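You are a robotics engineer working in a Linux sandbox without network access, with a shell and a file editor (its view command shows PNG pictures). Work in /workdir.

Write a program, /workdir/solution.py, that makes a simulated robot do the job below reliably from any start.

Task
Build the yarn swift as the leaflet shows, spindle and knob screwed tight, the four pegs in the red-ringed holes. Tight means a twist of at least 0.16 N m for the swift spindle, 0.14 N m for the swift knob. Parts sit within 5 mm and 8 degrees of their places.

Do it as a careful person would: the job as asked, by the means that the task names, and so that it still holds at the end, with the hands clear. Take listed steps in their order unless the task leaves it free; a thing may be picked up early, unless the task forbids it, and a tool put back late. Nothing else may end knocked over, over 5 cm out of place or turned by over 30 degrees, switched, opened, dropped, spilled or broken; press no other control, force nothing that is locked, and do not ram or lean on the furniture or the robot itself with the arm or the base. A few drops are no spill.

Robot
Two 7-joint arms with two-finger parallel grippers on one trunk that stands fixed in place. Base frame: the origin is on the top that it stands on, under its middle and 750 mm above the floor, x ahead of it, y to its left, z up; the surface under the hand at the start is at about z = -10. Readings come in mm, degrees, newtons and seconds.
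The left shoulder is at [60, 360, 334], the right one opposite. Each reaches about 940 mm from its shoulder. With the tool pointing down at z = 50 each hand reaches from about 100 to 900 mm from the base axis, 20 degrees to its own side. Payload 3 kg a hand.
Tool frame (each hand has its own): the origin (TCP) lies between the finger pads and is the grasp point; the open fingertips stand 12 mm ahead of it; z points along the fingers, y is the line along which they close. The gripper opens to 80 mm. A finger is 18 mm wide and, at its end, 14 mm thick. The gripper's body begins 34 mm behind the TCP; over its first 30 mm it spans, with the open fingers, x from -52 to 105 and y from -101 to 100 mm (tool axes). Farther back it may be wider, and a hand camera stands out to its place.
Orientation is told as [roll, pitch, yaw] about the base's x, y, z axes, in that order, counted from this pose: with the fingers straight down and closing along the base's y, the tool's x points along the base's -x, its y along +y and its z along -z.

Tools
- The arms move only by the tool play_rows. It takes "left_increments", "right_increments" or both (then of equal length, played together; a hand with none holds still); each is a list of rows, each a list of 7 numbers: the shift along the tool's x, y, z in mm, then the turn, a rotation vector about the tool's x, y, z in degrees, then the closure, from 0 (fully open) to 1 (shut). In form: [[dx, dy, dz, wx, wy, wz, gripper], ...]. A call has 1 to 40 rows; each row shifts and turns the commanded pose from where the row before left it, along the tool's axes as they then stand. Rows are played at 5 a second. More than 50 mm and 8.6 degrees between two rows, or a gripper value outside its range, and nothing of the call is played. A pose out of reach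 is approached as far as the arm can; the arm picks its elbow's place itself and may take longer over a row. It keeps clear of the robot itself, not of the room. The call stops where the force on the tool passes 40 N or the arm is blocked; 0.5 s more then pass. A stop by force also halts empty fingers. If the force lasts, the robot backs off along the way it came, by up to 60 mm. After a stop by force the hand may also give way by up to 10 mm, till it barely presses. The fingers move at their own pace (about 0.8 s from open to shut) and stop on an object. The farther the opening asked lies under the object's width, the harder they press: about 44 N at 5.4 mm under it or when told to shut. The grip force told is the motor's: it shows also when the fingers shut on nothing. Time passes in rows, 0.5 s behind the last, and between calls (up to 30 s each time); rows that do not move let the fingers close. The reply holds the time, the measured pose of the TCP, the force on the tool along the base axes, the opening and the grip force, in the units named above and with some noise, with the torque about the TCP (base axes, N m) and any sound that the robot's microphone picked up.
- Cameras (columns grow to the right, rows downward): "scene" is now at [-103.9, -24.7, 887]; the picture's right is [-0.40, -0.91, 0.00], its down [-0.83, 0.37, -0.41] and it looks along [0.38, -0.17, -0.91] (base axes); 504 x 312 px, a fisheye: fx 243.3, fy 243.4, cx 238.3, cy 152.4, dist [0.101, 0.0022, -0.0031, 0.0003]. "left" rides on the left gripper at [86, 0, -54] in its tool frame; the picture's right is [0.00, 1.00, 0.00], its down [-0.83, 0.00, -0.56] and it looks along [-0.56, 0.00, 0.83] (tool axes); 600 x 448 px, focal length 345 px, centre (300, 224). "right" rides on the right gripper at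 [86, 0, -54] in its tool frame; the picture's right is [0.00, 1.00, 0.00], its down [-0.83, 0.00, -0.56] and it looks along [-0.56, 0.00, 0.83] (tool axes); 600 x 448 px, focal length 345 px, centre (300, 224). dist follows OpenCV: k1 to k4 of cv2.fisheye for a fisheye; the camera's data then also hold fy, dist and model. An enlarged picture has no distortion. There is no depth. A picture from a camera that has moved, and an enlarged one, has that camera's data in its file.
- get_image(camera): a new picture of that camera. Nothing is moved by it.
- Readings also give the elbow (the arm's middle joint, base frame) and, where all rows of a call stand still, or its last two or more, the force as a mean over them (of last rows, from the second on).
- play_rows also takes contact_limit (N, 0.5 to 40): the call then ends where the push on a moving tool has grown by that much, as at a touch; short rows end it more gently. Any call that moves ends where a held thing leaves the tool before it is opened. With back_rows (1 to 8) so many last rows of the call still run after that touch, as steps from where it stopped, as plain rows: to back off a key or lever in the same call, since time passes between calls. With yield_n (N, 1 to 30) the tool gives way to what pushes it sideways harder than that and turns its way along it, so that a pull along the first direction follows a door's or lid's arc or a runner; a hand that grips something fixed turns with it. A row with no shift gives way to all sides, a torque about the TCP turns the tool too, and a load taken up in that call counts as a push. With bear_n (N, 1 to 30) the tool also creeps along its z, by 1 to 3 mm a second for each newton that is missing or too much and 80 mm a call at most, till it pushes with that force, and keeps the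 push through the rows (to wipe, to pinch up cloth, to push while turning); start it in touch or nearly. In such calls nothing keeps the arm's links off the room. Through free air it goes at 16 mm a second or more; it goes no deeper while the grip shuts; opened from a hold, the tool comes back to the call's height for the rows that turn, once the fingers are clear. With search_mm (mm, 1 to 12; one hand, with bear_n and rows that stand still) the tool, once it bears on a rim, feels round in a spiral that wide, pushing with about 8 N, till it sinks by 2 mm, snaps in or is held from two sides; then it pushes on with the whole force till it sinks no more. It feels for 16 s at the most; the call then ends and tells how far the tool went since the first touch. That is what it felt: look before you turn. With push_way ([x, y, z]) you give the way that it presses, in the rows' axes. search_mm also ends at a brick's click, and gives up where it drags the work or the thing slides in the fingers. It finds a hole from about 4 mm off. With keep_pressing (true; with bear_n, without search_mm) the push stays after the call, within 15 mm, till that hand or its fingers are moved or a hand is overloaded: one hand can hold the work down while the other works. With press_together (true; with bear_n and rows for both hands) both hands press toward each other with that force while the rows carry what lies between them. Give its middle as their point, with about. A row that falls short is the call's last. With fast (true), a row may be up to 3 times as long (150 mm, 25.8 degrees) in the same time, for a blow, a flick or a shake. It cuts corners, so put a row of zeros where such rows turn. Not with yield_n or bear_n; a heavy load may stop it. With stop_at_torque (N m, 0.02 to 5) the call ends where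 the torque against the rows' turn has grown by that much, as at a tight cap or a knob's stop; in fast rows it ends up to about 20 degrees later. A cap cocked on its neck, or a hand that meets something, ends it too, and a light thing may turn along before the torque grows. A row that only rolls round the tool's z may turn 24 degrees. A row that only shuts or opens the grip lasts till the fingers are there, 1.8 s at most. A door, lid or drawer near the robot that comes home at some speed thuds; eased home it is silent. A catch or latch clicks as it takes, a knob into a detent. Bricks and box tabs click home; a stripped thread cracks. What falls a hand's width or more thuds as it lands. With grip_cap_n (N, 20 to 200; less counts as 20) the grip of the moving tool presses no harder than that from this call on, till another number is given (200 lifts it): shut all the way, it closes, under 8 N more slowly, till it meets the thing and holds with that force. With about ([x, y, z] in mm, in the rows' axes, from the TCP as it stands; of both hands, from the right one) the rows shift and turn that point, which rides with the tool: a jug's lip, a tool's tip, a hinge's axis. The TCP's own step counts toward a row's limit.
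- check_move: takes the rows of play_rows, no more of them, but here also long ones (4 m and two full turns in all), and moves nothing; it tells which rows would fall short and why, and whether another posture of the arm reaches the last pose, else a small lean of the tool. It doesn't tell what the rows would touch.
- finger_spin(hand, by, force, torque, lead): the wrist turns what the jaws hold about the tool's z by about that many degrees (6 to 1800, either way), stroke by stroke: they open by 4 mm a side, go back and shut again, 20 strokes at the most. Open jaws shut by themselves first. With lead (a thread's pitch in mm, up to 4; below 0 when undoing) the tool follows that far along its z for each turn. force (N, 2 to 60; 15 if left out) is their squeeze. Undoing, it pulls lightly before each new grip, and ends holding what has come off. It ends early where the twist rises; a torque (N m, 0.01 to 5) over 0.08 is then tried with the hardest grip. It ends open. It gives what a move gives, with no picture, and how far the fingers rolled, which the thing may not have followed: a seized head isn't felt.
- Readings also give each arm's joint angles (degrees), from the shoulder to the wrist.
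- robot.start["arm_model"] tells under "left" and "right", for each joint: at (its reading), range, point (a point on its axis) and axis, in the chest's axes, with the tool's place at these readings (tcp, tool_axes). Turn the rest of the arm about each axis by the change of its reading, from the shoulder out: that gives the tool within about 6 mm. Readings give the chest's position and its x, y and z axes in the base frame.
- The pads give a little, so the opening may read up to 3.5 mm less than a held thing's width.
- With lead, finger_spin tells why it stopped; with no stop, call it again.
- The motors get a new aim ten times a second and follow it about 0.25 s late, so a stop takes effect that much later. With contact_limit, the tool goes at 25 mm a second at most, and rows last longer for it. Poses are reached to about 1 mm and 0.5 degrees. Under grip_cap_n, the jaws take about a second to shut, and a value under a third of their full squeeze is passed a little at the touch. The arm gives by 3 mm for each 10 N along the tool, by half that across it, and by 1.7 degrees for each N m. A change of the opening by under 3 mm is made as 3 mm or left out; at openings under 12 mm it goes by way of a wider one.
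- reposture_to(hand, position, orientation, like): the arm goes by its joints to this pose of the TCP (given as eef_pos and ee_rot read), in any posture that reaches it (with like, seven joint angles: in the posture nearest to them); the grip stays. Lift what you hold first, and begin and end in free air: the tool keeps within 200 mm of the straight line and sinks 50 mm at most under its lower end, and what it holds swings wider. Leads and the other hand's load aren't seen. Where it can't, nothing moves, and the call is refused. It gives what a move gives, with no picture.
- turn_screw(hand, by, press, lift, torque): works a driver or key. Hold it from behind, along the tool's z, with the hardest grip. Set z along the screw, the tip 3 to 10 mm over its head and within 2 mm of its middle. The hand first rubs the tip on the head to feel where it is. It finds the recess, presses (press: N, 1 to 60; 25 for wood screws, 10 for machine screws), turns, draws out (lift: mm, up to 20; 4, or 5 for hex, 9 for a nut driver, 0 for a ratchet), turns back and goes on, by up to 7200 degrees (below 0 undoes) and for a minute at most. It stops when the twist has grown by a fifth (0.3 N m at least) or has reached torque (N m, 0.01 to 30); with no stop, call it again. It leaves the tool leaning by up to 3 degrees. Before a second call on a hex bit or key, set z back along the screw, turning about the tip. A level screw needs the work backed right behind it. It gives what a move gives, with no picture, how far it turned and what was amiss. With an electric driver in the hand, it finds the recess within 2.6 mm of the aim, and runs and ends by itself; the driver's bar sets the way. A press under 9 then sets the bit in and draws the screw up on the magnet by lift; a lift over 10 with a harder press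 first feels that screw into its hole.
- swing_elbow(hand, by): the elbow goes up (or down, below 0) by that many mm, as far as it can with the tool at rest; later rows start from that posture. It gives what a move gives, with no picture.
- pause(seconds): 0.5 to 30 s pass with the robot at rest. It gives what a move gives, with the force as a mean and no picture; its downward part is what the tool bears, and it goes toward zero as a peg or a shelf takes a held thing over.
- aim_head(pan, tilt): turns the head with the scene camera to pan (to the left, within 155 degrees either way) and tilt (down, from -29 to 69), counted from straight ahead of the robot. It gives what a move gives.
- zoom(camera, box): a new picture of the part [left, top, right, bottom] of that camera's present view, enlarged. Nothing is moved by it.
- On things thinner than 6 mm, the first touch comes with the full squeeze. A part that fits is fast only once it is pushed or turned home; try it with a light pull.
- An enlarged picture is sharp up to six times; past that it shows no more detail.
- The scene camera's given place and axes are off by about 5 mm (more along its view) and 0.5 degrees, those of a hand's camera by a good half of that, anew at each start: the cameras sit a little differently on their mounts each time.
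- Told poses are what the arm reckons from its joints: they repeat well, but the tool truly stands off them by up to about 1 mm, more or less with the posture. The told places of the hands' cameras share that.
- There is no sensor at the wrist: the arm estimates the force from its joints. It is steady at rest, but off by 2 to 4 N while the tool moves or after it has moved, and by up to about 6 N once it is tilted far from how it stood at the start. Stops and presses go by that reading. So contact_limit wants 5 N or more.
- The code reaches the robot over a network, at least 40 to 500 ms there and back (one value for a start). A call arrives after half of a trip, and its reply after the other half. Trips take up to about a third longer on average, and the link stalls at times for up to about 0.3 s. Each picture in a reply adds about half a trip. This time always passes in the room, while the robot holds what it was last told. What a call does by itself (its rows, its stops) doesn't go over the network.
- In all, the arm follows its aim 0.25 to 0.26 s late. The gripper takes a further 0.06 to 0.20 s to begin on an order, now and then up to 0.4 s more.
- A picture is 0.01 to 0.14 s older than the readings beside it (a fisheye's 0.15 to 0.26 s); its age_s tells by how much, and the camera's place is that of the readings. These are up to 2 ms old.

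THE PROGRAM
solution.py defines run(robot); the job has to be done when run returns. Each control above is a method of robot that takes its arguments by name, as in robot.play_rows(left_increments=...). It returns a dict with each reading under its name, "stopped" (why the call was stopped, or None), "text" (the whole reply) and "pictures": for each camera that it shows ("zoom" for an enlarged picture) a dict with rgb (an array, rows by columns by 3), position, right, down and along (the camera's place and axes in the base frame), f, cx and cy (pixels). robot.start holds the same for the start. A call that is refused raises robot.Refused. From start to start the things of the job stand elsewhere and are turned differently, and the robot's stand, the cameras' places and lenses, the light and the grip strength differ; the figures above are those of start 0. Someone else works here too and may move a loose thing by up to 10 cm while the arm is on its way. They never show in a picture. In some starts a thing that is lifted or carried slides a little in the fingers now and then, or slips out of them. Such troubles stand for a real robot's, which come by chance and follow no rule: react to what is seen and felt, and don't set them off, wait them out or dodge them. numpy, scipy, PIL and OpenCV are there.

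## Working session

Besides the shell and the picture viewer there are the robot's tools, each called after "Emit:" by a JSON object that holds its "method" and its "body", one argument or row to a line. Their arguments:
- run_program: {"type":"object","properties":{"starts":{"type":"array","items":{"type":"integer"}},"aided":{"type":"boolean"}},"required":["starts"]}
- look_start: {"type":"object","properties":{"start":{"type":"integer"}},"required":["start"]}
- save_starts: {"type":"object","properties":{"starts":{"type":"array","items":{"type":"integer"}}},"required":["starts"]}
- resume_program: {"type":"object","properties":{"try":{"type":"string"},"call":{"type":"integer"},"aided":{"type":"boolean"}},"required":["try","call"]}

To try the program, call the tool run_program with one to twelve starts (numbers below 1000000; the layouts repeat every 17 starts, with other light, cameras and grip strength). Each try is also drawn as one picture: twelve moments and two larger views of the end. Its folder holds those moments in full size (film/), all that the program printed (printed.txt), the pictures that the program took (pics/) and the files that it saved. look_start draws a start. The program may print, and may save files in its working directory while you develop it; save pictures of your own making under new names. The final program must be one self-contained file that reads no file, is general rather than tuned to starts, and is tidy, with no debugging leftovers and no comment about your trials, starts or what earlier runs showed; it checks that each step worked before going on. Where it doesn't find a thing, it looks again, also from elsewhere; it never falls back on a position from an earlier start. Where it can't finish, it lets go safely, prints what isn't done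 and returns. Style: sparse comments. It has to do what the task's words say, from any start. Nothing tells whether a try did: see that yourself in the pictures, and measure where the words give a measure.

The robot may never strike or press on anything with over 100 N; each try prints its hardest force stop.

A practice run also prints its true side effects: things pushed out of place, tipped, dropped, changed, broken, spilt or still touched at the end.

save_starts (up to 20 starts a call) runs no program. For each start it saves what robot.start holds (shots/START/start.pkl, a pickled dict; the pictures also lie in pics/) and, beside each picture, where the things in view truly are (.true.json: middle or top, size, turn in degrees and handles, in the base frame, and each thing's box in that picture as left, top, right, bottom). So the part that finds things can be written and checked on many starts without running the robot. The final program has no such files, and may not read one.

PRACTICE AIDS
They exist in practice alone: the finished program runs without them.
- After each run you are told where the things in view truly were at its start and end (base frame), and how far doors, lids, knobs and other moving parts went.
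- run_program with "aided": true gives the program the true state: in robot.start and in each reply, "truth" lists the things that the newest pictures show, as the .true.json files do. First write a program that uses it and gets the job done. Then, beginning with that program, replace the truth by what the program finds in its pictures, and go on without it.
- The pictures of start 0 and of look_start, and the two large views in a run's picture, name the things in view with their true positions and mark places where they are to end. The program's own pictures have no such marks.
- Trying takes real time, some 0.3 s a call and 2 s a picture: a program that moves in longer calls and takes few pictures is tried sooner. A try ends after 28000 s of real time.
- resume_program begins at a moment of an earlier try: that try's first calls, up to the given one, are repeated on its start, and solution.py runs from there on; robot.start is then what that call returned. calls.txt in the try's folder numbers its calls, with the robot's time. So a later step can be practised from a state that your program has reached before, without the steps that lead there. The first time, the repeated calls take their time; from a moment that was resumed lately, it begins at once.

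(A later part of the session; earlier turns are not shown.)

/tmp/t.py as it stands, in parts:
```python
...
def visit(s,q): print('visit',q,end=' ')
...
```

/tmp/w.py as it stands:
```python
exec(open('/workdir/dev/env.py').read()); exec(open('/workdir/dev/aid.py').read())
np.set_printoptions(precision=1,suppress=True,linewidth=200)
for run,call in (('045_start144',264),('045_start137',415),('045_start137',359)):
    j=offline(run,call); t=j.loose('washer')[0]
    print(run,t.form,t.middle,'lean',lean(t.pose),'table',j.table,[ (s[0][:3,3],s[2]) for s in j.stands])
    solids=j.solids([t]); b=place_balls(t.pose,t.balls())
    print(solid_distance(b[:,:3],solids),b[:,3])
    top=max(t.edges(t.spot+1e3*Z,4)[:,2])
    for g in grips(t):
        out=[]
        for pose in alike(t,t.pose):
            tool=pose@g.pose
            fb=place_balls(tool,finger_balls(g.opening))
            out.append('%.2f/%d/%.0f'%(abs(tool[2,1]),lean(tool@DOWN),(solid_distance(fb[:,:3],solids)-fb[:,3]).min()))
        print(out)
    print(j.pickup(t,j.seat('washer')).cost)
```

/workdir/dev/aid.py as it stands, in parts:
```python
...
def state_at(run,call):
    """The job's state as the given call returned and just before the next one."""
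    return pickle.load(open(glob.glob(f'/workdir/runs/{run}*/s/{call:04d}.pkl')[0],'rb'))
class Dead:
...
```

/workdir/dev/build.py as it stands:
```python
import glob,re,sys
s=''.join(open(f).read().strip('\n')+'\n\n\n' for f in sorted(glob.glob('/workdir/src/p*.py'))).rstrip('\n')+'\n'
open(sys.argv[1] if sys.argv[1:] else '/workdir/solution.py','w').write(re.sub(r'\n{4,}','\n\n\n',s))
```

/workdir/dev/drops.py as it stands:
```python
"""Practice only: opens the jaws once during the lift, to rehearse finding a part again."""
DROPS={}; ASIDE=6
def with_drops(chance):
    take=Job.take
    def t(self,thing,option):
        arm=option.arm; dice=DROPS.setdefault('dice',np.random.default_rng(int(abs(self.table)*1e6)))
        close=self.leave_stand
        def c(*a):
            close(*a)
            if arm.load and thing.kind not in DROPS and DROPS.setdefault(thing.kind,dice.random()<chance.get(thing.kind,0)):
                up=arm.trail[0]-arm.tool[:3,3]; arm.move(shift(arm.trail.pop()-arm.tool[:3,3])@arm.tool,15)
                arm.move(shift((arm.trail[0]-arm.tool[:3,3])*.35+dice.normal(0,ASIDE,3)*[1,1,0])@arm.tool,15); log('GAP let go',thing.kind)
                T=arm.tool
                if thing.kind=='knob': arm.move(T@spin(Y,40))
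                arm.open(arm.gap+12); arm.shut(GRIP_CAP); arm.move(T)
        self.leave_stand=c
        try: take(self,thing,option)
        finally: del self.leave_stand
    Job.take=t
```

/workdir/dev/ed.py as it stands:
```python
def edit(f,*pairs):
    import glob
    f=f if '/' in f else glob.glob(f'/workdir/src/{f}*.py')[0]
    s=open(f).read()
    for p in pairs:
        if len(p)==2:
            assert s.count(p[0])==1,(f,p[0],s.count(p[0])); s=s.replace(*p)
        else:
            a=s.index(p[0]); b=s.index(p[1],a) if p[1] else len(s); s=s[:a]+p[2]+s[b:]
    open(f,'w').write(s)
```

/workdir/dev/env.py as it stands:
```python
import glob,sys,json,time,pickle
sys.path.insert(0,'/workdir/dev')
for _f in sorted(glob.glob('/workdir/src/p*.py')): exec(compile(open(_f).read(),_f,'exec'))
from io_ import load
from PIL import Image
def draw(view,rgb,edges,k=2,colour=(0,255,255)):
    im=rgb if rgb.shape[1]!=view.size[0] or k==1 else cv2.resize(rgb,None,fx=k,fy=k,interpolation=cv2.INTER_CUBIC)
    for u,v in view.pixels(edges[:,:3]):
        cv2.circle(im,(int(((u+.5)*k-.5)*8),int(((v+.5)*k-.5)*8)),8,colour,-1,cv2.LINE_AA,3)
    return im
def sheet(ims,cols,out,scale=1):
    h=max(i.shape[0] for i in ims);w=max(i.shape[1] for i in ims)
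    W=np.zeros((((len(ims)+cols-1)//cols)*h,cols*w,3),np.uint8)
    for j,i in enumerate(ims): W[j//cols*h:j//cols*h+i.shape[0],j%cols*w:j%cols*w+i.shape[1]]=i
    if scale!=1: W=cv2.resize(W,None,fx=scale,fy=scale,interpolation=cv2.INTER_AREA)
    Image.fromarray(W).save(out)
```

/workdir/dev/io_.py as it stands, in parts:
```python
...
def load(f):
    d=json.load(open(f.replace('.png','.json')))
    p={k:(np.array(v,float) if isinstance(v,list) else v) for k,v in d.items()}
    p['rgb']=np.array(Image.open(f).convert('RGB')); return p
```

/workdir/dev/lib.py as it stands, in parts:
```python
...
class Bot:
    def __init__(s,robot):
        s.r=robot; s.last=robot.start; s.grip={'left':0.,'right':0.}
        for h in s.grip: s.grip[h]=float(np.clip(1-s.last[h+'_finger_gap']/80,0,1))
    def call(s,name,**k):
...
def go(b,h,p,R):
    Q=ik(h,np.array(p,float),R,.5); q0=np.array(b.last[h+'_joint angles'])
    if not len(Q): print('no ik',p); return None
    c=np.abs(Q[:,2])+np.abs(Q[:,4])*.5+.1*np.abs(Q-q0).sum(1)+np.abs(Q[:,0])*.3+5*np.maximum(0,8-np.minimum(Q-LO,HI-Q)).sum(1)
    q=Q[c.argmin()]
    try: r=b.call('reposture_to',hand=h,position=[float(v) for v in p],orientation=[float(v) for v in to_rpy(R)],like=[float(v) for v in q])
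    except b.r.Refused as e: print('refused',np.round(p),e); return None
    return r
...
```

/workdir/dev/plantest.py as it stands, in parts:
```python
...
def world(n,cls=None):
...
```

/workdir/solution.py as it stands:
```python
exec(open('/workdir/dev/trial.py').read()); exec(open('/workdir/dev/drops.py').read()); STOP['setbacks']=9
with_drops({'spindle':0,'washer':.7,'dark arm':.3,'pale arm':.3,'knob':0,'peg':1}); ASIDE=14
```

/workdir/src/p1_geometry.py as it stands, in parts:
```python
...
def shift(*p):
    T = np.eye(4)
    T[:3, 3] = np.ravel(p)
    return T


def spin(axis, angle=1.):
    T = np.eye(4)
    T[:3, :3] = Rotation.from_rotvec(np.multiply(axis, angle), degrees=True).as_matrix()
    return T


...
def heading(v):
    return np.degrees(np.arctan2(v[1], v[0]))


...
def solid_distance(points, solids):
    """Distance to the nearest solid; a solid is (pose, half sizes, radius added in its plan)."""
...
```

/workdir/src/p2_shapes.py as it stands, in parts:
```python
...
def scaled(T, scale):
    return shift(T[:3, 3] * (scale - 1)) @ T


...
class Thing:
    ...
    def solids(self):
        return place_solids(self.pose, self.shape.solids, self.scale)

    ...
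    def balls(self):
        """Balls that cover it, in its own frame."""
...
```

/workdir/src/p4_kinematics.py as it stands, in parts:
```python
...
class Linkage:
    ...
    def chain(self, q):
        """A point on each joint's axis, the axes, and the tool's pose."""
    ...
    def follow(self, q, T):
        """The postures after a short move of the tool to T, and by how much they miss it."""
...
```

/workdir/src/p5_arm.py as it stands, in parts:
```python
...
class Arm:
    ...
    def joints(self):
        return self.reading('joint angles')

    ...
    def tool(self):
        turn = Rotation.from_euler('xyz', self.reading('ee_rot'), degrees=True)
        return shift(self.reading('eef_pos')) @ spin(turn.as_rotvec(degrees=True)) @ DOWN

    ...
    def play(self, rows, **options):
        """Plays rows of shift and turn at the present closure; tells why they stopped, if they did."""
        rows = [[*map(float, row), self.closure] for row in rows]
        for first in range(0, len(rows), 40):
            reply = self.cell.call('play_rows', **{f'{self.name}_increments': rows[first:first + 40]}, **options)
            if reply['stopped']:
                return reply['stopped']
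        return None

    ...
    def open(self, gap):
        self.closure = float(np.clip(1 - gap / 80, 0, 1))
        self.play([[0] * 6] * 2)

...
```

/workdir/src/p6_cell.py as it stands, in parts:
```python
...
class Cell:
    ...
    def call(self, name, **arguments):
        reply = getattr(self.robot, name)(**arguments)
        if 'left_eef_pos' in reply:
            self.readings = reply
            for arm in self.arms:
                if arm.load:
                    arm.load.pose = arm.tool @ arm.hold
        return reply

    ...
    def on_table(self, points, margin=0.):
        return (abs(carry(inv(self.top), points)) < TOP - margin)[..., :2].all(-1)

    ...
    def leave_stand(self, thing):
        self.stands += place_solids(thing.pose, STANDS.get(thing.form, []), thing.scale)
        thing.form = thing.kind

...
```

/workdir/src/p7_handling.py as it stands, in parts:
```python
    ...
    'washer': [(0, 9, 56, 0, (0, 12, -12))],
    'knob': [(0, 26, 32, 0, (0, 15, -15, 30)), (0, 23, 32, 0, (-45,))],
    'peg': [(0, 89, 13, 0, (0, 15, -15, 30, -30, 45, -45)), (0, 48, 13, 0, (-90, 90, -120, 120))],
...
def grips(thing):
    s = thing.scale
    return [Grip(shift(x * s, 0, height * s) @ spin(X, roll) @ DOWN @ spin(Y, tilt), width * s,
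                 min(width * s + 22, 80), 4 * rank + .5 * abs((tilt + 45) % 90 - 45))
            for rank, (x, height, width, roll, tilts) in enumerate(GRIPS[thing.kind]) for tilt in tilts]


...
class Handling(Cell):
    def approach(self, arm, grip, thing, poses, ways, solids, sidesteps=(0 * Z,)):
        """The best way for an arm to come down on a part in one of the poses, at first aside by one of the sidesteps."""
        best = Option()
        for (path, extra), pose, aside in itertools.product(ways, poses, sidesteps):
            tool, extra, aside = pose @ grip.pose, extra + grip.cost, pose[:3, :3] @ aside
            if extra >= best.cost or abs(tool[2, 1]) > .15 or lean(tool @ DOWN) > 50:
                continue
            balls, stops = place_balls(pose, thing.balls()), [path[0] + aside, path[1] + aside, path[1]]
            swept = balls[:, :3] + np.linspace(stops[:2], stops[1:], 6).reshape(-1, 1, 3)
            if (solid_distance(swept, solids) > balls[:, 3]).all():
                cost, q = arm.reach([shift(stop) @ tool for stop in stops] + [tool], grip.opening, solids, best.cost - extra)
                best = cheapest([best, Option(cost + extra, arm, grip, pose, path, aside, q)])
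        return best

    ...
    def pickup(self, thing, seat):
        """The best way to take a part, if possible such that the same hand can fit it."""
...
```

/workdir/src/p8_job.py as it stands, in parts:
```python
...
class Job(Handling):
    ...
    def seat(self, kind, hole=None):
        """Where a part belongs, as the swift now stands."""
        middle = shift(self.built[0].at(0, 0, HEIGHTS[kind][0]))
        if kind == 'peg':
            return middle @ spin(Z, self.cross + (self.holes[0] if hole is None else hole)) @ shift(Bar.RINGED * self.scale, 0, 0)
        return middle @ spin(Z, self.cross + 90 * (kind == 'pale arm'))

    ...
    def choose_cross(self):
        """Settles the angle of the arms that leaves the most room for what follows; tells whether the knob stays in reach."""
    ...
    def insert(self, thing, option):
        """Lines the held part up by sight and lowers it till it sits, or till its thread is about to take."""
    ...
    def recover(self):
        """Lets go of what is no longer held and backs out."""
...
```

View /tmp/s.png

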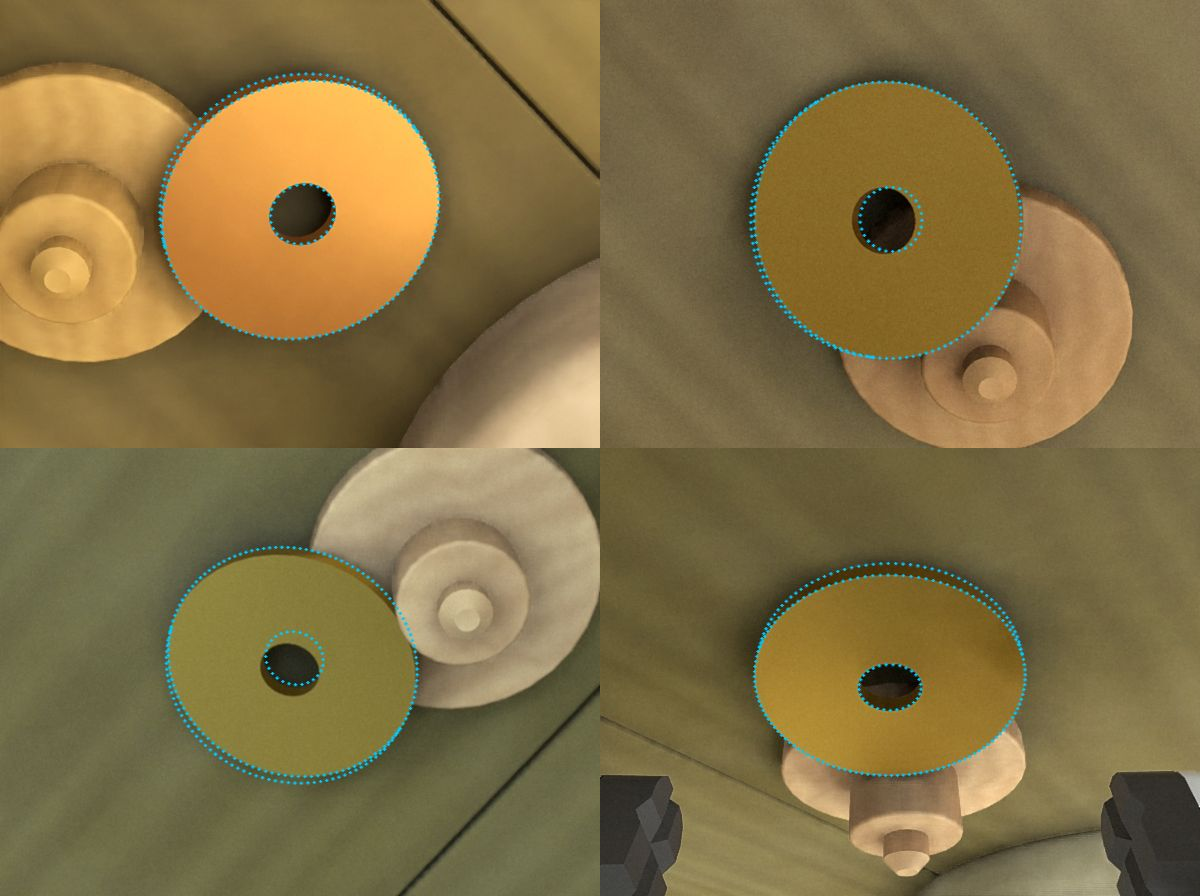

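```bash
cd /workdir && python - <<'E'
exec(open('dev/ed.py').read())
edit('p7',("""        best = Option()
        for (path, extra), pose, aside in""","""        best, room = Option(), np.minimum(thing.balls()[:, 3], solid_distance(thing.spine, solids))
        for (path, extra), pose, aside in"""),("> balls[:, 3]).all():","> room).all():"))
E
sed -i "s/for run,call in .*/for run,call in (('045_start144',264),):/" /tmp/w.py && python /tmp/w.py | tail -1; python dev/build.py && python -c "import solution" && wc solution.py; rm -rf __pycache__; df -h /workdir | tail -1
```

```text
10.424988578067435
 1813 11023 88746 solution.py
/dev/vda        252G  5.7G   76G   7% /
```

Emit:
{"method": "run_program", "body": {
  "starts": [180,181,183,184,186,172]
}}

```text
start 180: the program ran to its end; ended at 1153 s after 660 calls; force stops 0; side effects: none; picture: runs/046_start180/film.png
truly, at the start (base frame, mm): limestone swift foot middle [225.0, 212.0, 27.0], turned -93.0 degrees; brass washer middle [485.0, -2.0, 18.0], turned -95.0 degrees; dark swift arm middle [416.0, 453.0, 3.0], turned -8.0 degrees; pale swift arm middle [446.0, 313.0, 3.0], turned -6.0 degrees; skein peg middle [169.0, -24.0, 55.0], turned -95.0 degrees; skein peg middle [165.0, -74.0, 55.0], turned -95.0 degrees; skein peg middle [161.0, -125.0, 55.0], turned -95.0 degrees; skein peg middle [156.0, -175.0, 55.0], turned -95.0 degrees; swift spindle middle [441.0, 158.0, 10.0], turned 68.0 degrees; swift knob middle [337.0, -8.0, 10.0], turned -145.0 degrees; washer block middle [485.0, -2.0, 8.0], turned -95.0 degrees; leaflet middle [635.0, -274.0, 116.0], turned -108.0 degrees
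truly, at the end (base frame, mm): limestone swift foot middle [225.0, 212.0, 27.0], turned -93.0 degrees; brass washer middle [225.0, 213.0, 136.0], turned -64.0 degrees; dark swift arm middle [224.0, 213.0, 150.0], turned -90.0 degrees; pale swift arm middle [224.0, 213.0, 150.0], turned -180.0 degrees; skein peg middle [363.0, 213.0, 204.0], turned 0.0 degrees; skein peg middle [223.0, 352.0, 204.0], turned -153.0 degrees; skein peg middle [83.0, 212.0, 204.0], turned 147.0 degrees; skein peg middle [226.0, 72.0, 204.0], turned 55.0 degrees; swift spindle middle [225.0, 212.0, 112.0], turned -28.0 degrees; swift knob middle [225.0, 212.0, 181.0], turned -49.0 degrees
The swift is built.

start 181: the program ran to its end; ended at 1303 s after 729 calls; force stops 0; side effects: none; picture: runs/046_start181/film.png
truly, at the start (base frame, mm): limestone swift foot middle [168.0, 168.0, 33.0], turned 80.0 degrees; brass washer middle [340.0, 24.0, 24.0], turned -97.0 degrees; dark swift arm middle [334.0, 345.0, 9.0], turned 0.0 degrees; pale swift arm middle [320.0, 482.0, 9.0], turned 177.0 degrees; skein peg middle [203.0, 0.0, 61.0], turned -84.0 degrees; skein peg middle [208.0, -50.0, 61.0], turned -84.0 degrees; skein peg middle [213.0, -100.0, 61.0], turned -84.0 degrees; skein peg middle [218.0, -151.0, 61.0], turned -84.0 degrees; swift spindle middle [427.0, 103.0, 16.0], turned -100.0 degrees; swift knob middle [108.0, -147.0, 16.0], turned -131.0 degrees; leaflet middle [655.0, -86.0, 141.0], turned -91.0 degrees; washer block middle [340.0, 24.0, 14.0], turned -97.0 degrees
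truly, at the end (base frame, mm): limestone swift foot middle [168.0, 168.0, 33.0], turned 80.0 degrees; dark swift arm middle [167.0, 169.0, 155.0], turned -108.0 degrees; pale swift arm middle [167.0, 169.0, 155.0], turned 161.0 degrees; skein peg middle [299.0, 123.0, 208.0], turned -100.0 degrees; skein peg middle [211.0, 299.0, 209.0], turned -42.0 degrees; skein peg middle [35.0, 215.0, 208.0], turned 167.0 degrees; skein peg middle [124.0, 36.0, 208.0], turned -44.0 degrees; swift spindle middle [168.0, 168.0, 117.0], turned 126.0 degrees; swift knob middle [168.0, 168.0, 186.0], turned -108.0 degrees
The swift is built.

start 183: the program ran to its end; ended at 988 s after 531 calls; force stops 0; side effects: none; picture: runs/046_start183/film.png
truly, at the start (base frame, mm): limestone swift foot middle [387.0, 166.0, 26.0], turned -174.0 degrees; brass washer middle [400.0, 4.0, 17.0], turned -129.0 degrees; dark swift arm middle [443.0, 288.0, 3.0], turned -3.0 degrees; pale swift arm middle [467.0, 454.0, 3.0], turned 24.0 degrees; skein peg middle [338.0, -193.0, 52.0], turned -111.0 degrees; skein peg middle [322.0, -237.0, 52.0], turned -111.0 degrees; skein peg middle [305.0, -280.0, 52.0], turned -111.0 degrees; skein peg middle [289.0, -324.0, 52.0], turned -111.0 degrees; swift spindle middle [239.0, 91.0, 10.0], turned -132.0 degrees; swift knob middle [291.0, -112.0, 10.0], turned -115.0 degrees; leaflet middle [571.0, -221.0, 136.0], turned -90.0 degrees; peg block middle [314.0, -259.0, 3.0], turned -111.0 degrees; washer block middle [400.0, 4.0, 8.0], turned -129.0 degrees
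truly, at the end (base frame, mm): limestone swift foot middle [387.0, 166.0, 26.0], turned -174.0 degrees; dark swift arm middle [387.0, 167.0, 139.0], turned -91.0 degrees; pale swift arm middle [387.0, 166.0, 139.0], turned 180.0 degrees; skein peg middle [338.0, -193.0, 52.0], turned -111.0 degrees; skein peg middle [322.0, -237.0, 52.0], turned -111.0 degrees; skein peg middle [305.0, -280.0, 52.0], turned -111.0 degrees; skein peg middle [289.0, -324.0, 52.0], turned -111.0 degrees; swift spindle middle [387.0, 166.0, 104.0], turned 170.0 degrees; swift knob middle [263.0, -126.0, 8.0], turned -44.0 degrees
Stopped: the knob cannot be reached. Not fitted: knob, peg, peg, peg, peg.

start 184: the program ran to its end; ended at 1166 s after 616 calls; force stops 0; side effects: none; picture: runs/046_start184/film.png
truly, at the start (base frame, mm): limestone swift foot middle [408.0, -63.0, 34.0], turned -21.0 degrees; brass washer middle [364.0, -263.0, 25.0], turned -89.0 degrees; dark swift arm middle [358.0, 92.0, 10.0], turned 4.0 degrees; pale swift arm middle [194.0, 163.0, 10.0], turned 179.0 degrees; skein peg middle [205.0, -288.0, 63.0], turned -68.0 degrees; skein peg middle [224.0, -336.0, 63.0], turned -68.0 degrees; skein peg middle [243.0, -383.0, 63.0], turned -68.0 degrees; skein peg middle [262.0, -430.0, 63.0], turned -68.0 degrees; swift spindle middle [470.0, -257.0, 17.0], turned -135.0 degrees; swift knob middle [122.0, -64.0, 17.0], turned -157.0 degrees; peg block middle [233.0, -359.0, 9.0], turned -68.0 degrees; washer block middle [364.0, -263.0, 15.0], turned -89.0 degrees; leaflet middle [668.0, -418.0, 141.0], turned -89.0 degrees
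truly, at the end (base frame, mm): limestone swift foot middle [408.0, -63.0, 34.0], turned -21.0 degrees; dark swift arm middle [408.0, -63.0, 158.0], turned 62.0 degrees; pale swift arm middle [408.0, -63.0, 158.0], turned 152.0 degrees; skein peg middle [473.0, 62.0, 212.0], turned -159.0 degrees; skein peg middle [341.0, -186.0, 212.0], turned -157.0 degrees; skein peg middle [531.0, -130.0, 212.0], turned -8.0 degrees; skein peg middle [284.0, 5.0, 212.0], turned -8.0 degrees; swift spindle middle [408.0, -63.0, 119.0], turned 86.0 degrees; swift knob middle [408.0, -63.0, 189.0], turned -28.0 degrees
The swift is built.

start 186: the program ran to its end; ended at 938 s after 598 calls; force stops 0; side effects: none; picture: runs/046_start186/film.png
truly, at the start (base frame, mm): limestone swift foot middle [351.0, 133.0, 32.0], turned 8.0 degrees; brass washer middle [272.0, -21.0, 24.0], turned -96.0 degrees; dark swift arm middle [367.0, 294.0, 9.0], turned -179.0 degrees; pale swift arm middle [455.0, 378.0, 9.0], turned -11.0 degrees; skein peg middle [264.0, -152.0, 60.0], turned -66.0 degrees; skein peg middle [284.0, -197.0, 60.0], turned -66.0 degrees; skein peg middle [304.0, -243.0, 60.0], turned -66.0 degrees; skein peg middle [324.0, -288.0, 60.0], turned -66.0 degrees; swift spindle middle [497.0, -72.0, 16.0], turned -52.0 degrees; swift knob middle [500.0, 80.0, 16.0], turned 65.0 degrees; leaflet middle [705.0, -119.0, 134.0], turned -102.0 degrees; peg block middle [294.0, -220.0, 8.0], turned -66.0 degrees; washer block middle [272.0, -21.0, 14.0], turned -96.0 degrees
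truly, at the end (base frame, mm): limestone swift foot middle [351.0, 133.0, 32.0], turned 8.0 degrees; dark swift arm middle [351.0, 133.0, 153.0], turned -77.0 degrees; pale swift arm middle [351.0, 133.0, 153.0], turned 13.0 degrees; skein peg middle [218.0, 101.0, 206.0], turned -22.0 degrees; skein peg middle [384.0, -1.0, 206.0], turned -172.0 degrees; skein peg middle [484.0, 164.0, 206.0], turned -115.0 degrees; skein peg middle [320.0, 266.0, 206.0], turned -26.0 degrees; swift spindle middle [351.0, 133.0, 115.0], turned 76.0 degrees; swift knob middle [351.0, 133.0, 184.0], turned 10.0 degrees
The swift is built.

start 172: the program ran to its end; ended at 1169 s after 697 calls; force stops 0; side effects: none; picture: runs/046_start172/film.png
truly, at the start (base frame, mm): limestone swift foot middle [361.0, 22.0, 30.0], turned 120.0 degrees; brass washer middle [178.0, -97.0, 21.0], turned -131.0 degrees; dark swift arm middle [410.0, 174.0, 6.0], turned -40.0 degrees; pale swift arm middle [429.0, 383.0, 6.0], turned 169.0 degrees; skein peg middle [69.0, -130.0, 58.0], turned -136.0 degrees; skein peg middle [34.0, -165.0, 58.0], turned -136.0 degrees; skein peg middle [-2.0, -200.0, 58.0], turned -136.0 degrees; skein peg middle [-37.0, -234.0, 58.0], turned -136.0 degrees; swift spindle middle [165.0, 43.0, 13.0], turned -135.0 degrees; swift knob middle [129.0, -208.0, 13.0], turned -165.0 degrees; leaflet middle [289.0, -413.0, 136.0], turned -124.0 degrees
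truly, at the end (base frame, mm): limestone swift foot middle [361.0, 22.0, 30.0], turned 120.0 degrees; brass washer middle [361.0, 22.0, 137.0], turned -162.0 degrees; dark swift arm middle [361.0, 22.0, 150.0], turned -105.0 degrees; pale swift arm middle [361.0, 22.0, 150.0], turned 165.0 degrees; skein peg middle [397.0, 154.0, 203.0], turned -151.0 degrees; skein peg middle [229.0, 57.0, 203.0], turned -90.0 degrees; skein peg middle [324.0, -110.0, 203.0], turned 119.0 degrees; skein peg middle [493.0, -14.0, 203.0], turned 90.0 degrees; swift spindle middle [361.0, 22.0, 113.0], turned 80.0 degrees; swift knob middle [361.0, 22.0, 181.0], turned -88.0 degrees
The swift is built.
```

View /workdir/runs/046_start183/film.png

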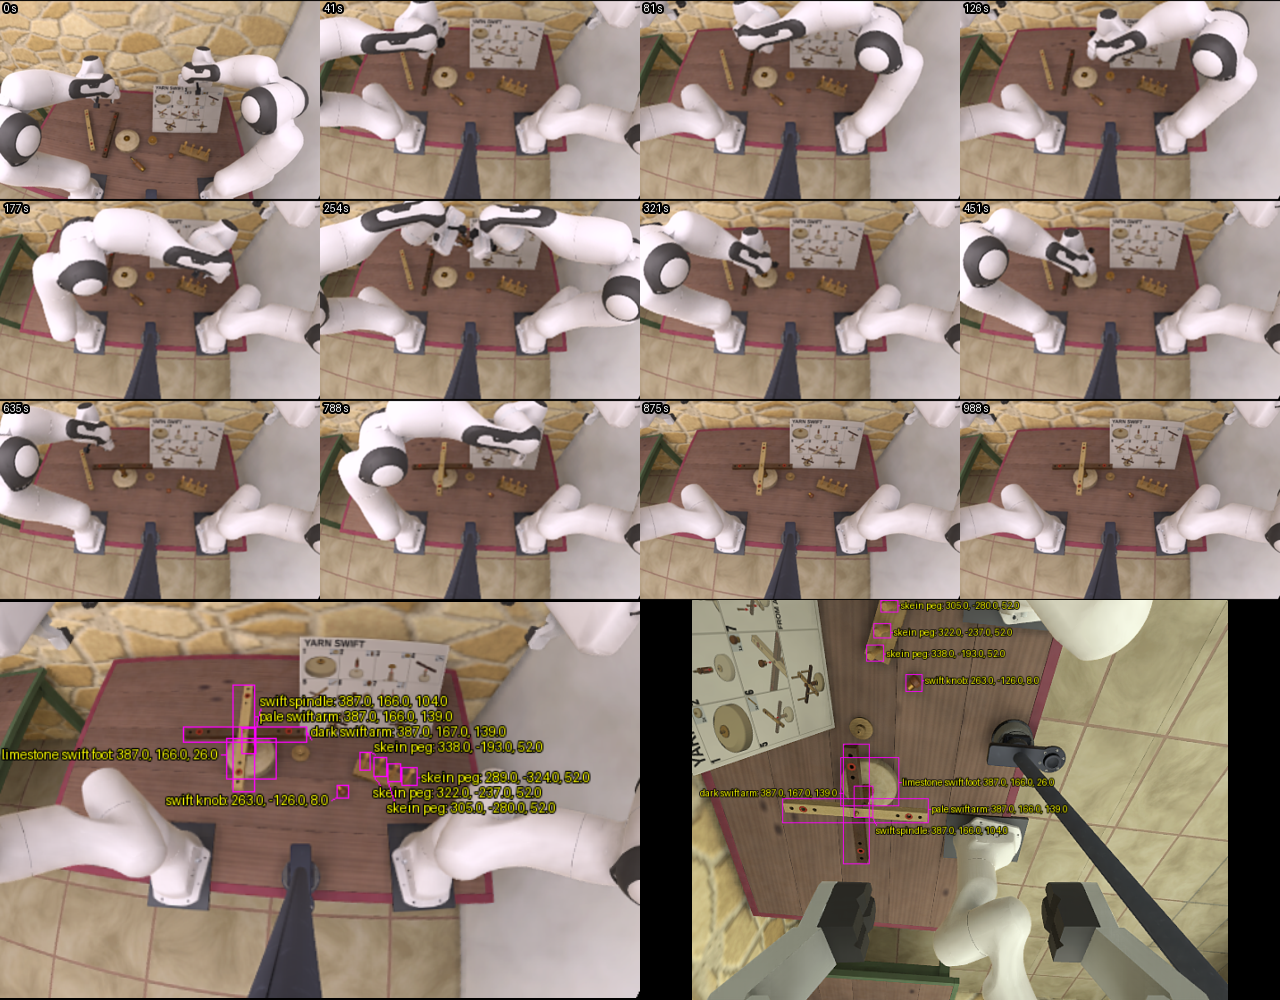

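```bash
cd /workdir && cp solution.py dev/solution_046.py; ls runs/046_start183; ls runs/046_start183/pics | tail -40 | tr '\n' ' '; sed -n '430,531p' runs/046_start183/calls.txt | cut -c1-170
```

```text
calls.txt
film
film.png
pics
printed.txt
solution.py
519_zoom.json 519_zoom.png 524_zoom.json 524_zoom.png 527_zoom.json 527_zoom.png 532_scene.json 532_scene.png 533_zoom.json 533_zoom.png 534_zoom.json 534_zoom.png 535_zoom.json 535_zoom.png 536_zoom.json 536_zoom.png 537_zoom.json 537_zoom.png 538_zoom.json 538_zoom.png 539_zoom.json 539_zoom.png 543_zoom.json 543_zoom.png 550_zoom.json 550_zoom.png 551_zoom.json 551_zoom.png 555_zoom.json 555_zoom.png 559_zoom.json 559_zoom.png 565_zoom.json 565_zoom.png 569_zoom.json 569_zoom.png 574_zoom.json 574_zoom.png 577_zoom.json 577_zoom.png 430 819.5 s reposture_to
431 822.1 s reposture_to
432 823.2 s play_rows
433 825.4 s reposture_to
434 827.4 s reposture_to
435 828.5 s play_rows
436 828.9 s zoom
437 829.5 s zoom
438 833.9 s reposture_to
439 837.0 s reposture_to
440 838.1 s play_rows
441 838.4 s zoom
442 842.9 s reposture_to
443 845.1 s reposture_to
444 847.4 s reposture_to
445 848.5 s play_rows
446 848.9 s zoom
447 849.5 s zoom
448 851.0 s zoom
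449 853.1 s play_rows
450 854.8 s reposture_to
451 856.5 s reposture_to
452 857.6 s play_rows
453 858.0 s zoom
454 858.6 s zoom
455 862.0 s reposture_to
456 863.1 s play_rows
457 863.5 s zoom
458 867.4 s reposture_to
459 869.5 s reposture_to
460 871.7 s reposture_to
461 872.8 s play_rows
462 874.1 s aim_head
463 874.5 s get_image
464 875.1 s zoom
465 875.7 s zoom
466 876.3 s zoom
467 876.9 s zoom
468 877.5 s zoom
469 878.0 s zoom
470 878.6 s zoom
471 883.4 s reposture_to
472 885.4 s reposture_to
473 887.3 s reposture_to
474 888.4 s play_rows
475 888.8 s zoom
476 893.2 s reposture_to
477 894.3 s play_rows
478 894.7 s zoom
479 898.5 s reposture_to
480 900.2 s reposture_to
481 901.3 s play_rows
482 902.7 s aim_head
483 903.1 s get_image
484 903.7 s zoom
485 904.3 s zoom
486 904.9 s zoom
487 905.5 s zoom
488 906.1 s zoom
489 906.6 s zoom
490 907.2 s zoom
491 911.6 s reposture_to
492 913.5 s reposture_to
493 914.6 s play_rows
494 915.0 s zoom
495 919.2 s reposture_to
496 921.2 s reposture_to
497 922.3 s play_rows
498 924.3 s reposture_to
499 926.3 s reposture_to
500 927.4 s play_rows
501 927.8 s zoom
502 928.4 s zoom
503 932.8 s reposture_to
504 935.9 s reposture_to
505 937.0 s play_rows
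506 937.4 s zoom
507 942.0 s reposture_to
508 944.2 s reposture_to
509 945.3 s play_rows
510 945.7 s zoom
511 950.3 s reposture_to
512 952.8 s reposture_to
513 955.2 s reposture_to
514 956.4 s play_rows
515 956.8 s zoom
516 960.7 s reposture_to
517 962.6 s reposture_to
518 963.7 s play_rows
519 964.1 s zoom
520 968.0 s reposture_to
521 970.2 s reposture_to
522 972.3 s reposture_to
523 973.4 s play_rows
524 973.8 s zoom
525 979.7 s reposture_to
526 980.8 s play_rows
527 981.1 s zoom
528 983.4 s reposture_to
529 985.3 s reposture_to
530 987.2 s reposture_to
531 988.3 s play_rows
```

```bash
cd /workdir && sed -n '360,430p' runs/046_start183/calls.txt | awk '{printf "%s:%s ",$1,substr($4,1,4)}'; cat > dev/pz.py <<'E'
"""python dev/pz.py RUN first last cols scale -> /tmp/s.png : the program's zoom pictures by call number"""
import sys,glob,cv2,numpy as np
run,a,b,cols,k=sys.argv[1],int(sys.argv[2]),int(sys.argv[3]),int(sys.argv[4]),float(sys.argv[5])
d=glob.glob(f'/workdir/runs/{run}*')[0]
calls=[int(l.split()[0]) for l in open(d+'/calls.txt') if l.split()[-1]=='zoom']
fs=sorted(glob.glob(d+'/pics/*_zoom.png'),key=lambda f:int(f.split('/')[-1].split('_')[0]))
print(len(calls),len(fs)); ims=[]
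for c,f in zip(calls[::-1],fs[::-1]):
    if a<=c<=b:
        im=cv2.resize(cv2.imread(f),(int(600*k),int(448*k)),interpolation=cv2.INTER_AREA); cv2.putText(im,str(c),(4,16),0,.6,(0,255,255),2); ims.insert(0,im)
while len(ims)%cols: ims.append(ims[0]*0)
cv2.imwrite('/tmp/s.png',np.vstack([np.hstack(ims[i:i+cols]) for i in range(0,len(ims),cols)]))
E
python dev/pz.py 046_start183 365 460 6 .4
```

```text
360:play 361:play 362:play 363:play 364:play 365:play 366:play 367:play 368:play 369:play 370:play 371:play 372:play 373:play 374:play 375:play 376:play 377:play 378:play 379:zoom 380:play 381:play 382:play 383:repo 384:play 385:zoom 386:play 387:zoom 388:play 389:play 390:play 391:play 392:play 393:play 394:play 395:play 396:play 397:play 398:play 399:repo 400:play 401:zoom 402:repo 403:play 404:zoom 405:repo 406:play 407:zoom 408:repo 409:repo 410:play 411:zoom 412:zoom 413:repo 414:repo 415:repo 416:play 417:aim_ 418:get_ 419:zoom 420:zoom 421:zoom 422:zoom 423:zoom 424:zoom 425:zoom 426:repo 427:repo 428:play 429:zoom 430:repo 134 134
```

View /tmp/s.png

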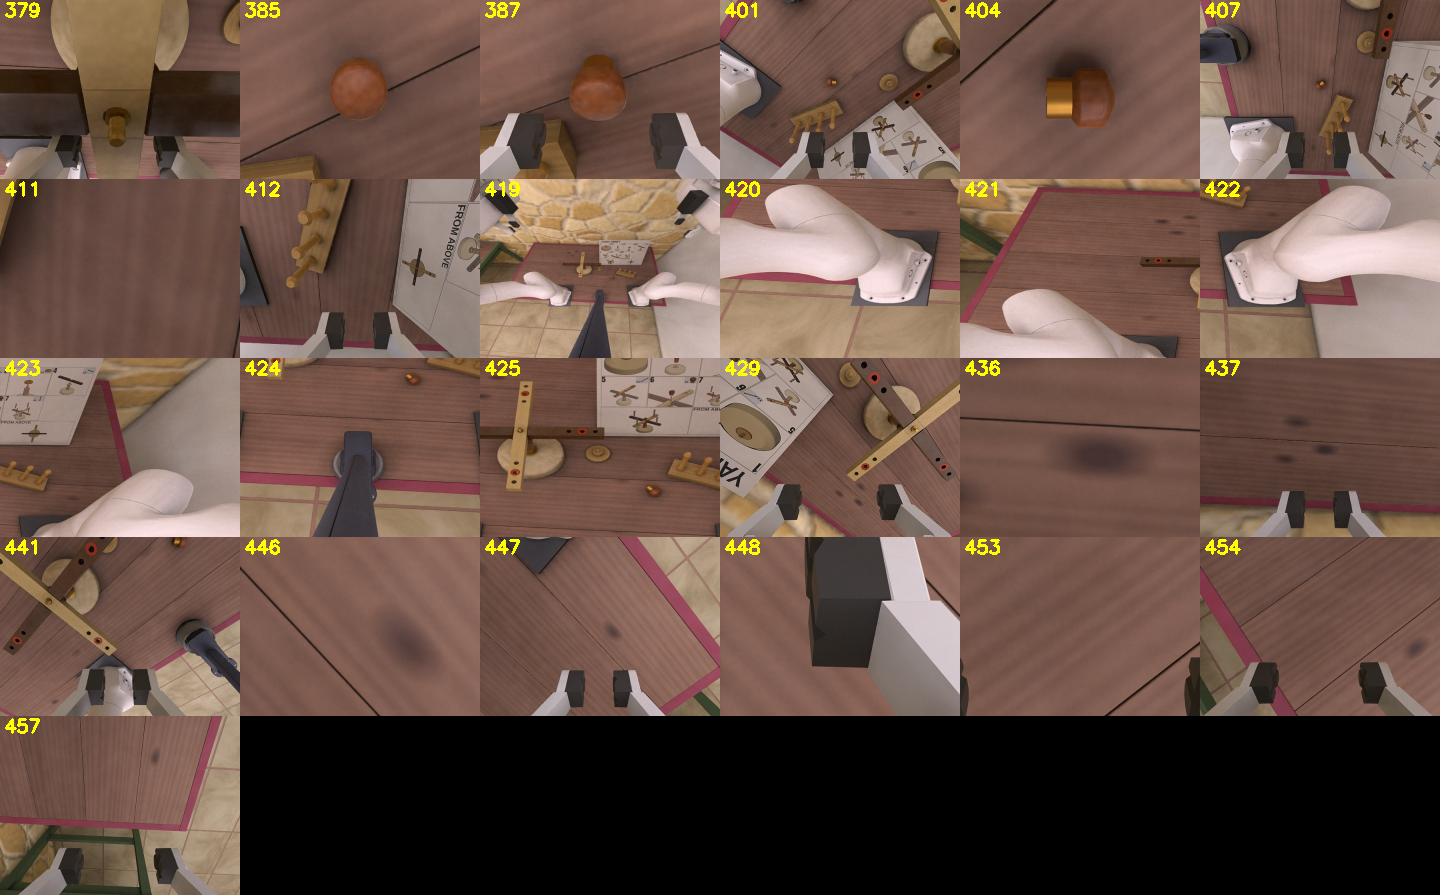

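```bash
cd /workdir && ls dev; cat dev/plantest.py; cat dev/lost.py | head -40
```

```text
__pycache__
aid.py
bench.py
build.py
bundle.py
caltest.py
drops.py
ed.py
env.py
findtest.py
io_.py
kin.py
lib.py
lost.py
mont.py
overviews.pkl
plantest.py
pz.py
rd.py
rep.sh
sh.py
solution_046.py
topview.py
trial.py
exec(open('/workdir/dev/env.py').read()); exec(open('/workdir/dev/aid.py').read())
def world(n,cls=None):
    r=Replay('021_start111'); c=(cls or Handling)(r); c.readings=r.shots[0]['readings']
    c.things,s=true_things(layout(n)); c.scale=s; foot=c.every('foot')[0]; c.table=foot.spot[2]; foot.pose=shift(foot.spot); c.built=[foot]; c.floor=c.table+140
    x,y,a=[(380,0,-3),(350,280,6),(280,60,-40),(360,140,6),(390,190,1),(350,245,6),(380,-235,4),(380,110,0),(380,40,-1),(410,70,-4),(390,60,-6),(350,190,-3),(400,60,1),(400,130,-3),(370,-70,1),(390,220,3),(400,140,-1)][n%17]
    c.top=shift(x,y,0)@spin(Z,a); c.walls=place_solids(c.top,WALLS)
    P=c.every('peg')
    while len(P)<4:
        P.append(P[-1].moved(shift(P[-1].spot-P[-2].spot))); c.things.append(P[-1])
    return c
if __name__=='__main__':
  for n in map(int,sys.argv[1:]):
    c=world(n); foot=c.built[0]; s=c.scale; t=time.time()
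    def show(th,seats):
        o=c.pickup(th,seats)
        return ('%s%.0f/%d'%(o.arm.name[0].upper(),o.cost,[g.cost==o.grip.cost and np.allclose(g.pose,o.grip.pose) for g in grips(th)].index(True))).replace('/0','') if o.arm else 'NONE'
    out=[]
    for kind,h in (('spindle',60),('washer',141.3)):
        th=c.every(kind)[0]; seat=shift(foot.at(0,0,h)); out.append(show(th,seat)); th.pose=seat; th.form=kind; c.built.append(th)
    print(n,foot.spot[:2],*out,end='')
    old=[(t_,t_.pose,t_.form) for t_ in c.things]
    for yaw in (0,30,60):
        out=[]
        for kind,h,a in (('dark arm',145.3,0),('pale arm',145.3,90),('knob',169.3,0)):
            th=c.every(kind)[0]; seat=shift(foot.at(0,0,h))@spin(Z,yaw+a); out.append(show(th,seat)); th.pose=seat
        for k,th in enumerate(c.every('peg')):
            seat=shift(foot.at(0,0,151.3))@spin(Z,yaw+90*k)@shift(140*s,0,0); out.append(show(th,seat)); th.pose=seat; th.form='peg'
        print(' |',*out,end='' if yaw<60 else ' %.0fs\n'%(time.time()-t))
        for t_,p,f in old: t_.pose=p; t_.form=f
exec(open('/workdir/dev/env.py').read()); exec(open('/workdir/dev/aid.py').read())
np.set_printoptions(precision=0,suppress=True,linewidth=200)
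for run,call,kind,P in (('044_start163',565,'peg',(228,-46,13)),('044_start164',305,'washer',(347,77,4)),('044_start166',511,'peg',(344,-213,67)),('044_start167',476,'peg',(184,-248,21)),('044_start169',482,'peg',(320,-269,65)),('044_start155',596,'peg',(101,-165,16))):
    j=offline(run,call); e=shot(f'/workdir/runs/{run}/d/{call:04d}.pkl'); j.call=lambda *a,**k:{'pictures':{'zoom':e['pic']}}
    a=[a for a in j.arms if a.name==e['args']['camera']][0]; v=a.look(); t=time.time()
    G=j.guesses(v,kind,RESTS[kind],j.seen_solids())
    print(run,'%.0fs'%(time.time()-t),*['%s %.2f %s %.0f |'%(g.form,g.score,g.middle-P,lean(g.pose)) for g in G[:4]])
```

```bash
cd /workdir && python - <<'E'
exec(open('dev/ed.py').read())
edit('p7',("(0, 23, 32, 0, (-45,))],","(0, 23, 32, 0, (-45, -90, -120))],"))
E
cat > dev/falltest.py <<'E'
"""Offline: can a part that has fallen anywhere be brought to its seat? Kinematics only, no vision."""
__name__='x'; exec(open('/workdir/dev/plantest.py').read())
import os
np.set_printoptions(precision=0,suppress=True,linewidth=200)
STEPS=[]
def fake(job):
    job.readings=dict(job.readings)
    def put(arm,q):
        T=arm.linkage.chain(q)[2][0]; R=job.readings; n=arm.name
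        R[n+'_joint angles']=list(q); R[n+'_eef_pos']=list(T[:3,3]); R[n+'_ee_rot']=list(Rotation.from_matrix((T@DOWN)[:3,:3]).as_euler('xyz',degrees=True))
    def call(name,**k):
        for arm in job.arms:
            if name=='reposture_to' and k['hand']==arm.name: put(arm,np.array(k['like']))
            rows=k.get(arm.name+'_increments')
            if rows:
                T,q=arm.tool,arm.joints[None]
                for r in rows:
                    if any(r[:6]): T=T@shift(r[:3])@spin(r[3:6]); q=arm.linkage.follow(q,T)[0]
                put(arm,q[0]); job.readings[arm.name+'_finger_gap']=80*(1-arm.closure) if arm.closure<1 else arm.width
            if arm.load: arm.load.pose=arm.tool@arm.hold
        return {'stopped':None}
    job.call=call
    for a in job.arms: put(a,REST); a.trail=[]; a.barred=[]; a.load=None; a.closure=0.; job.readings[a.name+'_finger_gap']=80
Job.track=lambda s,a,t:True
Job.inspect=lambda s,a,v=None:True
_c=Job.close_on
def _close(s,a,t,g): a.width=g.width; _c(s,a,t,g); STEPS.append('%s%d'%(a.name[0].upper(),[np.allclose(g.pose,h.pose) for h in grips(t)].index(True)))
Job.close_on=_close
_s=Job.set_down
def _sd(s,a,seat): STEPS.append('down'); _s(s,a,seat)
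Job.set_down=_sd
class Done(Exception): pass
def _ins(s,t,o): o.arm.visit(o.posture); raise Done
Job.insert=_ins
CROSS={}
def stage(n,index):
    j=world(n,Job); fake(j)
    for i,kind in enumerate(ORDER[:index+1]):
        if kind=='dark arm':
            f=f'/tmp/cross{n}.json'
            if not os.path.exists(f): j.choose_cross(); json.dump(j.cross,open(f,'w'))
            j.cross=json.load(open(f)); j.choose_cross=lambda:True
        t=min(j.loose(kind),key=lambda t:j.pickup(t,j.seat(kind)).cost) if kind=='peg' else j.loose(kind)[0]
        j.leave_stand(t)
        if i==index: return j,t
        t.pose=j.seat(kind); j.built.append(t)
        if kind=='peg': j.holes.pop(0)
def fallen(j,t,home,dice,far):
    rests=[T for form,T,_,_ in RESTS[t.kind] if form==t.kind]
    rests={'peg':rests[:1],'spindle':rests[:1],'knob':rests[1:]*2+rests[:1],'washer':rests[:1]}.get(t.kind,rests[:1]*2+rests)
    for _ in range(500):
        T=scaled(rests[dice.integers(len(rests))],j.scale)
        p=home[0]+(j.seat(t.kind)[:3,3]-home[0])*dice.random()*far+dice.normal(0,45,3)
        t.pose=spin(Z,home[1]+dice.normal(0,20) if t.is_bar else dice.uniform(0,360))@T
        t.pose=shift(*(p-t.middle)[:2],j.table)@t.pose
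        b=t.balls()[:,3]
        if j.on_table(t.spine,20).all() and (solid_distance(t.spine,j.solids([t]))>b).all(): return True
def attempt(j,t):
    fake(j); STEPS.clear(); j.setbacks=0; t.misses=0
    if t not in j.things: j.things.append(t)
    loose=j.loose; j.loose=lambda kind:[t] if kind==t.kind else loose(kind)
    try:
        while j.setbacks<5:
            try: j.add(t.kind)
            except Done: return True
            except Setback as e: j.setbacks+=1; STEPS.append(str(e)[-14:].replace(' ','_')) if not STEPS or STEPS[-1]!=str(e)[-14:].replace(' ','_') else 0; j.recover()
    finally: del j.loose
def case(n,index,k):
    j,t=stage(n,index); dice=np.random.default_rng([n,index,k])
    return (j,t) if fallen(j,t,(t.middle,heading(t.pose[:3,0])),dice,k%2) else (None,None)
if sys.argv[1:] and sys.argv[1]=='all':
    for n in eval(sys.argv[2]):
        for index in eval(sys.argv[3]):
            for k in eval(sys.argv[4]):
                j,t=case(n,index,k)
                if j:
                    p=t.middle; t0=time.time(); ok=attempt(j,t)
                    print('ok  ' if ok else 'FAIL',n,index,k,t.kind,p[:2],*STEPS,'%.0fs'%(time.time()-t0),flush=True)
E
export OMP_NUM_THREADS=1 OPENBLAS_NUM_THREADS=1; (timeout 560 python dev/falltest.py all "range(0,17,2)" "(4,)" "range(6)" > /tmp/f0.txt 2>&1 &) ; timeout 560 python dev/falltest.py all "range(1,17,2)" "(4,)" "range(6)" > /tmp/f1.txt 2>&1; sleep 10; cat /tmp/f0.txt /tmp/f1.txt | grep -c ^ok; cat /tmp/f0.txt /tmp/f1.txt | grep -v "^ok" ; grep down /tmp/f[01].txt | head
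```

```text
41
FAIL 0 4 3 knob [ 355. -109.] not_be_reached 0s
FAIL 0 4 5 knob [ 371. -169.] not_be_reached 0s
FAIL 2 4 0 knob [  93. -241.] not_be_reached 3s
FAIL 2 4 1 knob [ 156. -158.] not_be_reached 0s
FAIL 2 4 3 knob [225. -63.] not_be_reached 0s
FAIL 2 4 4 knob [ 120. -174.] not_be_reached 0s
FAIL 4 4 0 knob [168. -50.] not_be_reached 0s
FAIL 4 4 1 knob [150.  -3.] not_be_reached 0s
FAIL 4 4 2 knob [168. -25.] not_be_reached 1s
FAIL 4 4 3 knob [137.  34.] not_be_reached 0s
FAIL 4 4 4 knob [97.  4.] not_be_reached 2s
FAIL 4 4 5 knob [152. -34.] not_be_reached 0s
FAIL 8 4 0 knob [  66. -208.] not_be_reached 0s
FAIL 8 4 1 knob [  68. -241.] not_be_reached 0s
FAIL 8 4 3 knob [213. -74.] r_the_left_arm 20s
FAIL 8 4 5 knob [  72. -110.] not_be_reached 0s
FAIL 10 4 1 knob [259.  91.] not_be_reached 4s
FAIL 10 4 3 knob [261. 115.] not_be_reached 3s
FAIL 1 4 1 knob [322. 215.] not_be_reached 0s
FAIL 1 4 3 knob [317. 169.] not_be_reached 4s
FAIL 1 4 5 knob [309. 275.] not_be_reached 0s
FAIL 3 4 1 knob [262.  67.] not_be_reached 0s
FAIL 3 4 3 knob [372.  32.] not_be_reached 3s
FAIL 3 4 5 knob [331. -71.] not_be_reached 6s
FAIL 5 4 1 knob [262. 225.] not_be_reached 0s
FAIL 5 4 2 knob [251. 172.] not_be_reached 0s
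FAIL 5 4 3 knob [276. 289.] not_be_reached 0s
FAIL 5 4 5 knob [197. 270.] not_be_reached 0s
FAIL 9 4 1 knob [349.  86.] not_be_reached 0s
FAIL 9 4 3 knob [376. 104.] not_be_reached 2s
FAIL 11 4 0 knob [ 124. -109.] not_be_reached 0s
FAIL 11 4 1 knob [140.  38.] not_be_reached 0s
FAIL 11 4 2 knob [ 146. -111.] not_be_reached 0s
FAIL 11 4 3 knob [101. -41.] not_be_reached 2s
FAIL 11 4 4 knob [  61. -181.] not_be_reached 0s
FAIL 11 4 5 knob [  96. -118.] not_be_reached 0s
FAIL 13 4 1 knob [341.  81.] not_be_reached 3s
FAIL 13 4 4 knob [ 326. -122.] not_be_reached 0s
FAIL 15 4 0 knob [194. 231.] not_be_reached 0s
FAIL 15 4 1 knob [227. 342.] not_be_reached 0s
FAIL 15 4 3 knob [234. 244.] not_be_reached 0s
FAIL 15 4 4 knob [248. 205.] not_be_reached 3s
FAIL 15 4 5 knob [241. 141.] not_be_reached 0s
/tmp/f0.txt:ok   0 4 0 knob [ 464. -275.] R5 down L4 5s
/tmp/f0.txt:ok   0 4 1 knob [ 370. -212.] R5 down L4 5s
/tmp/f0.txt:ok   0 4 4 knob [ 486. -387.] R5 down L4 5s
/tmp/f0.txt:ok   6 4 0 knob [ 479. -529.] R5 down L4 3s
/tmp/f0.txt:ok   6 4 1 knob [ 456. -530.] R5 down L4 3s
/tmp/f0.txt:ok   6 4 2 knob [ 489. -517.] R5 down L4 4s
/tmp/f0.txt:ok   6 4 3 knob [ 484. -597.] R5 down L4 4s
/tmp/f0.txt:ok   6 4 4 knob [ 490. -633.] R5 down L4 4s
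/tmp/f0.txt:ok   10 4 0 knob [362.  15.] L5 down R4 3s
/tmp/f1.txt:ok   1 4 0 knob [199. 164.] R5 down L4 4s
```

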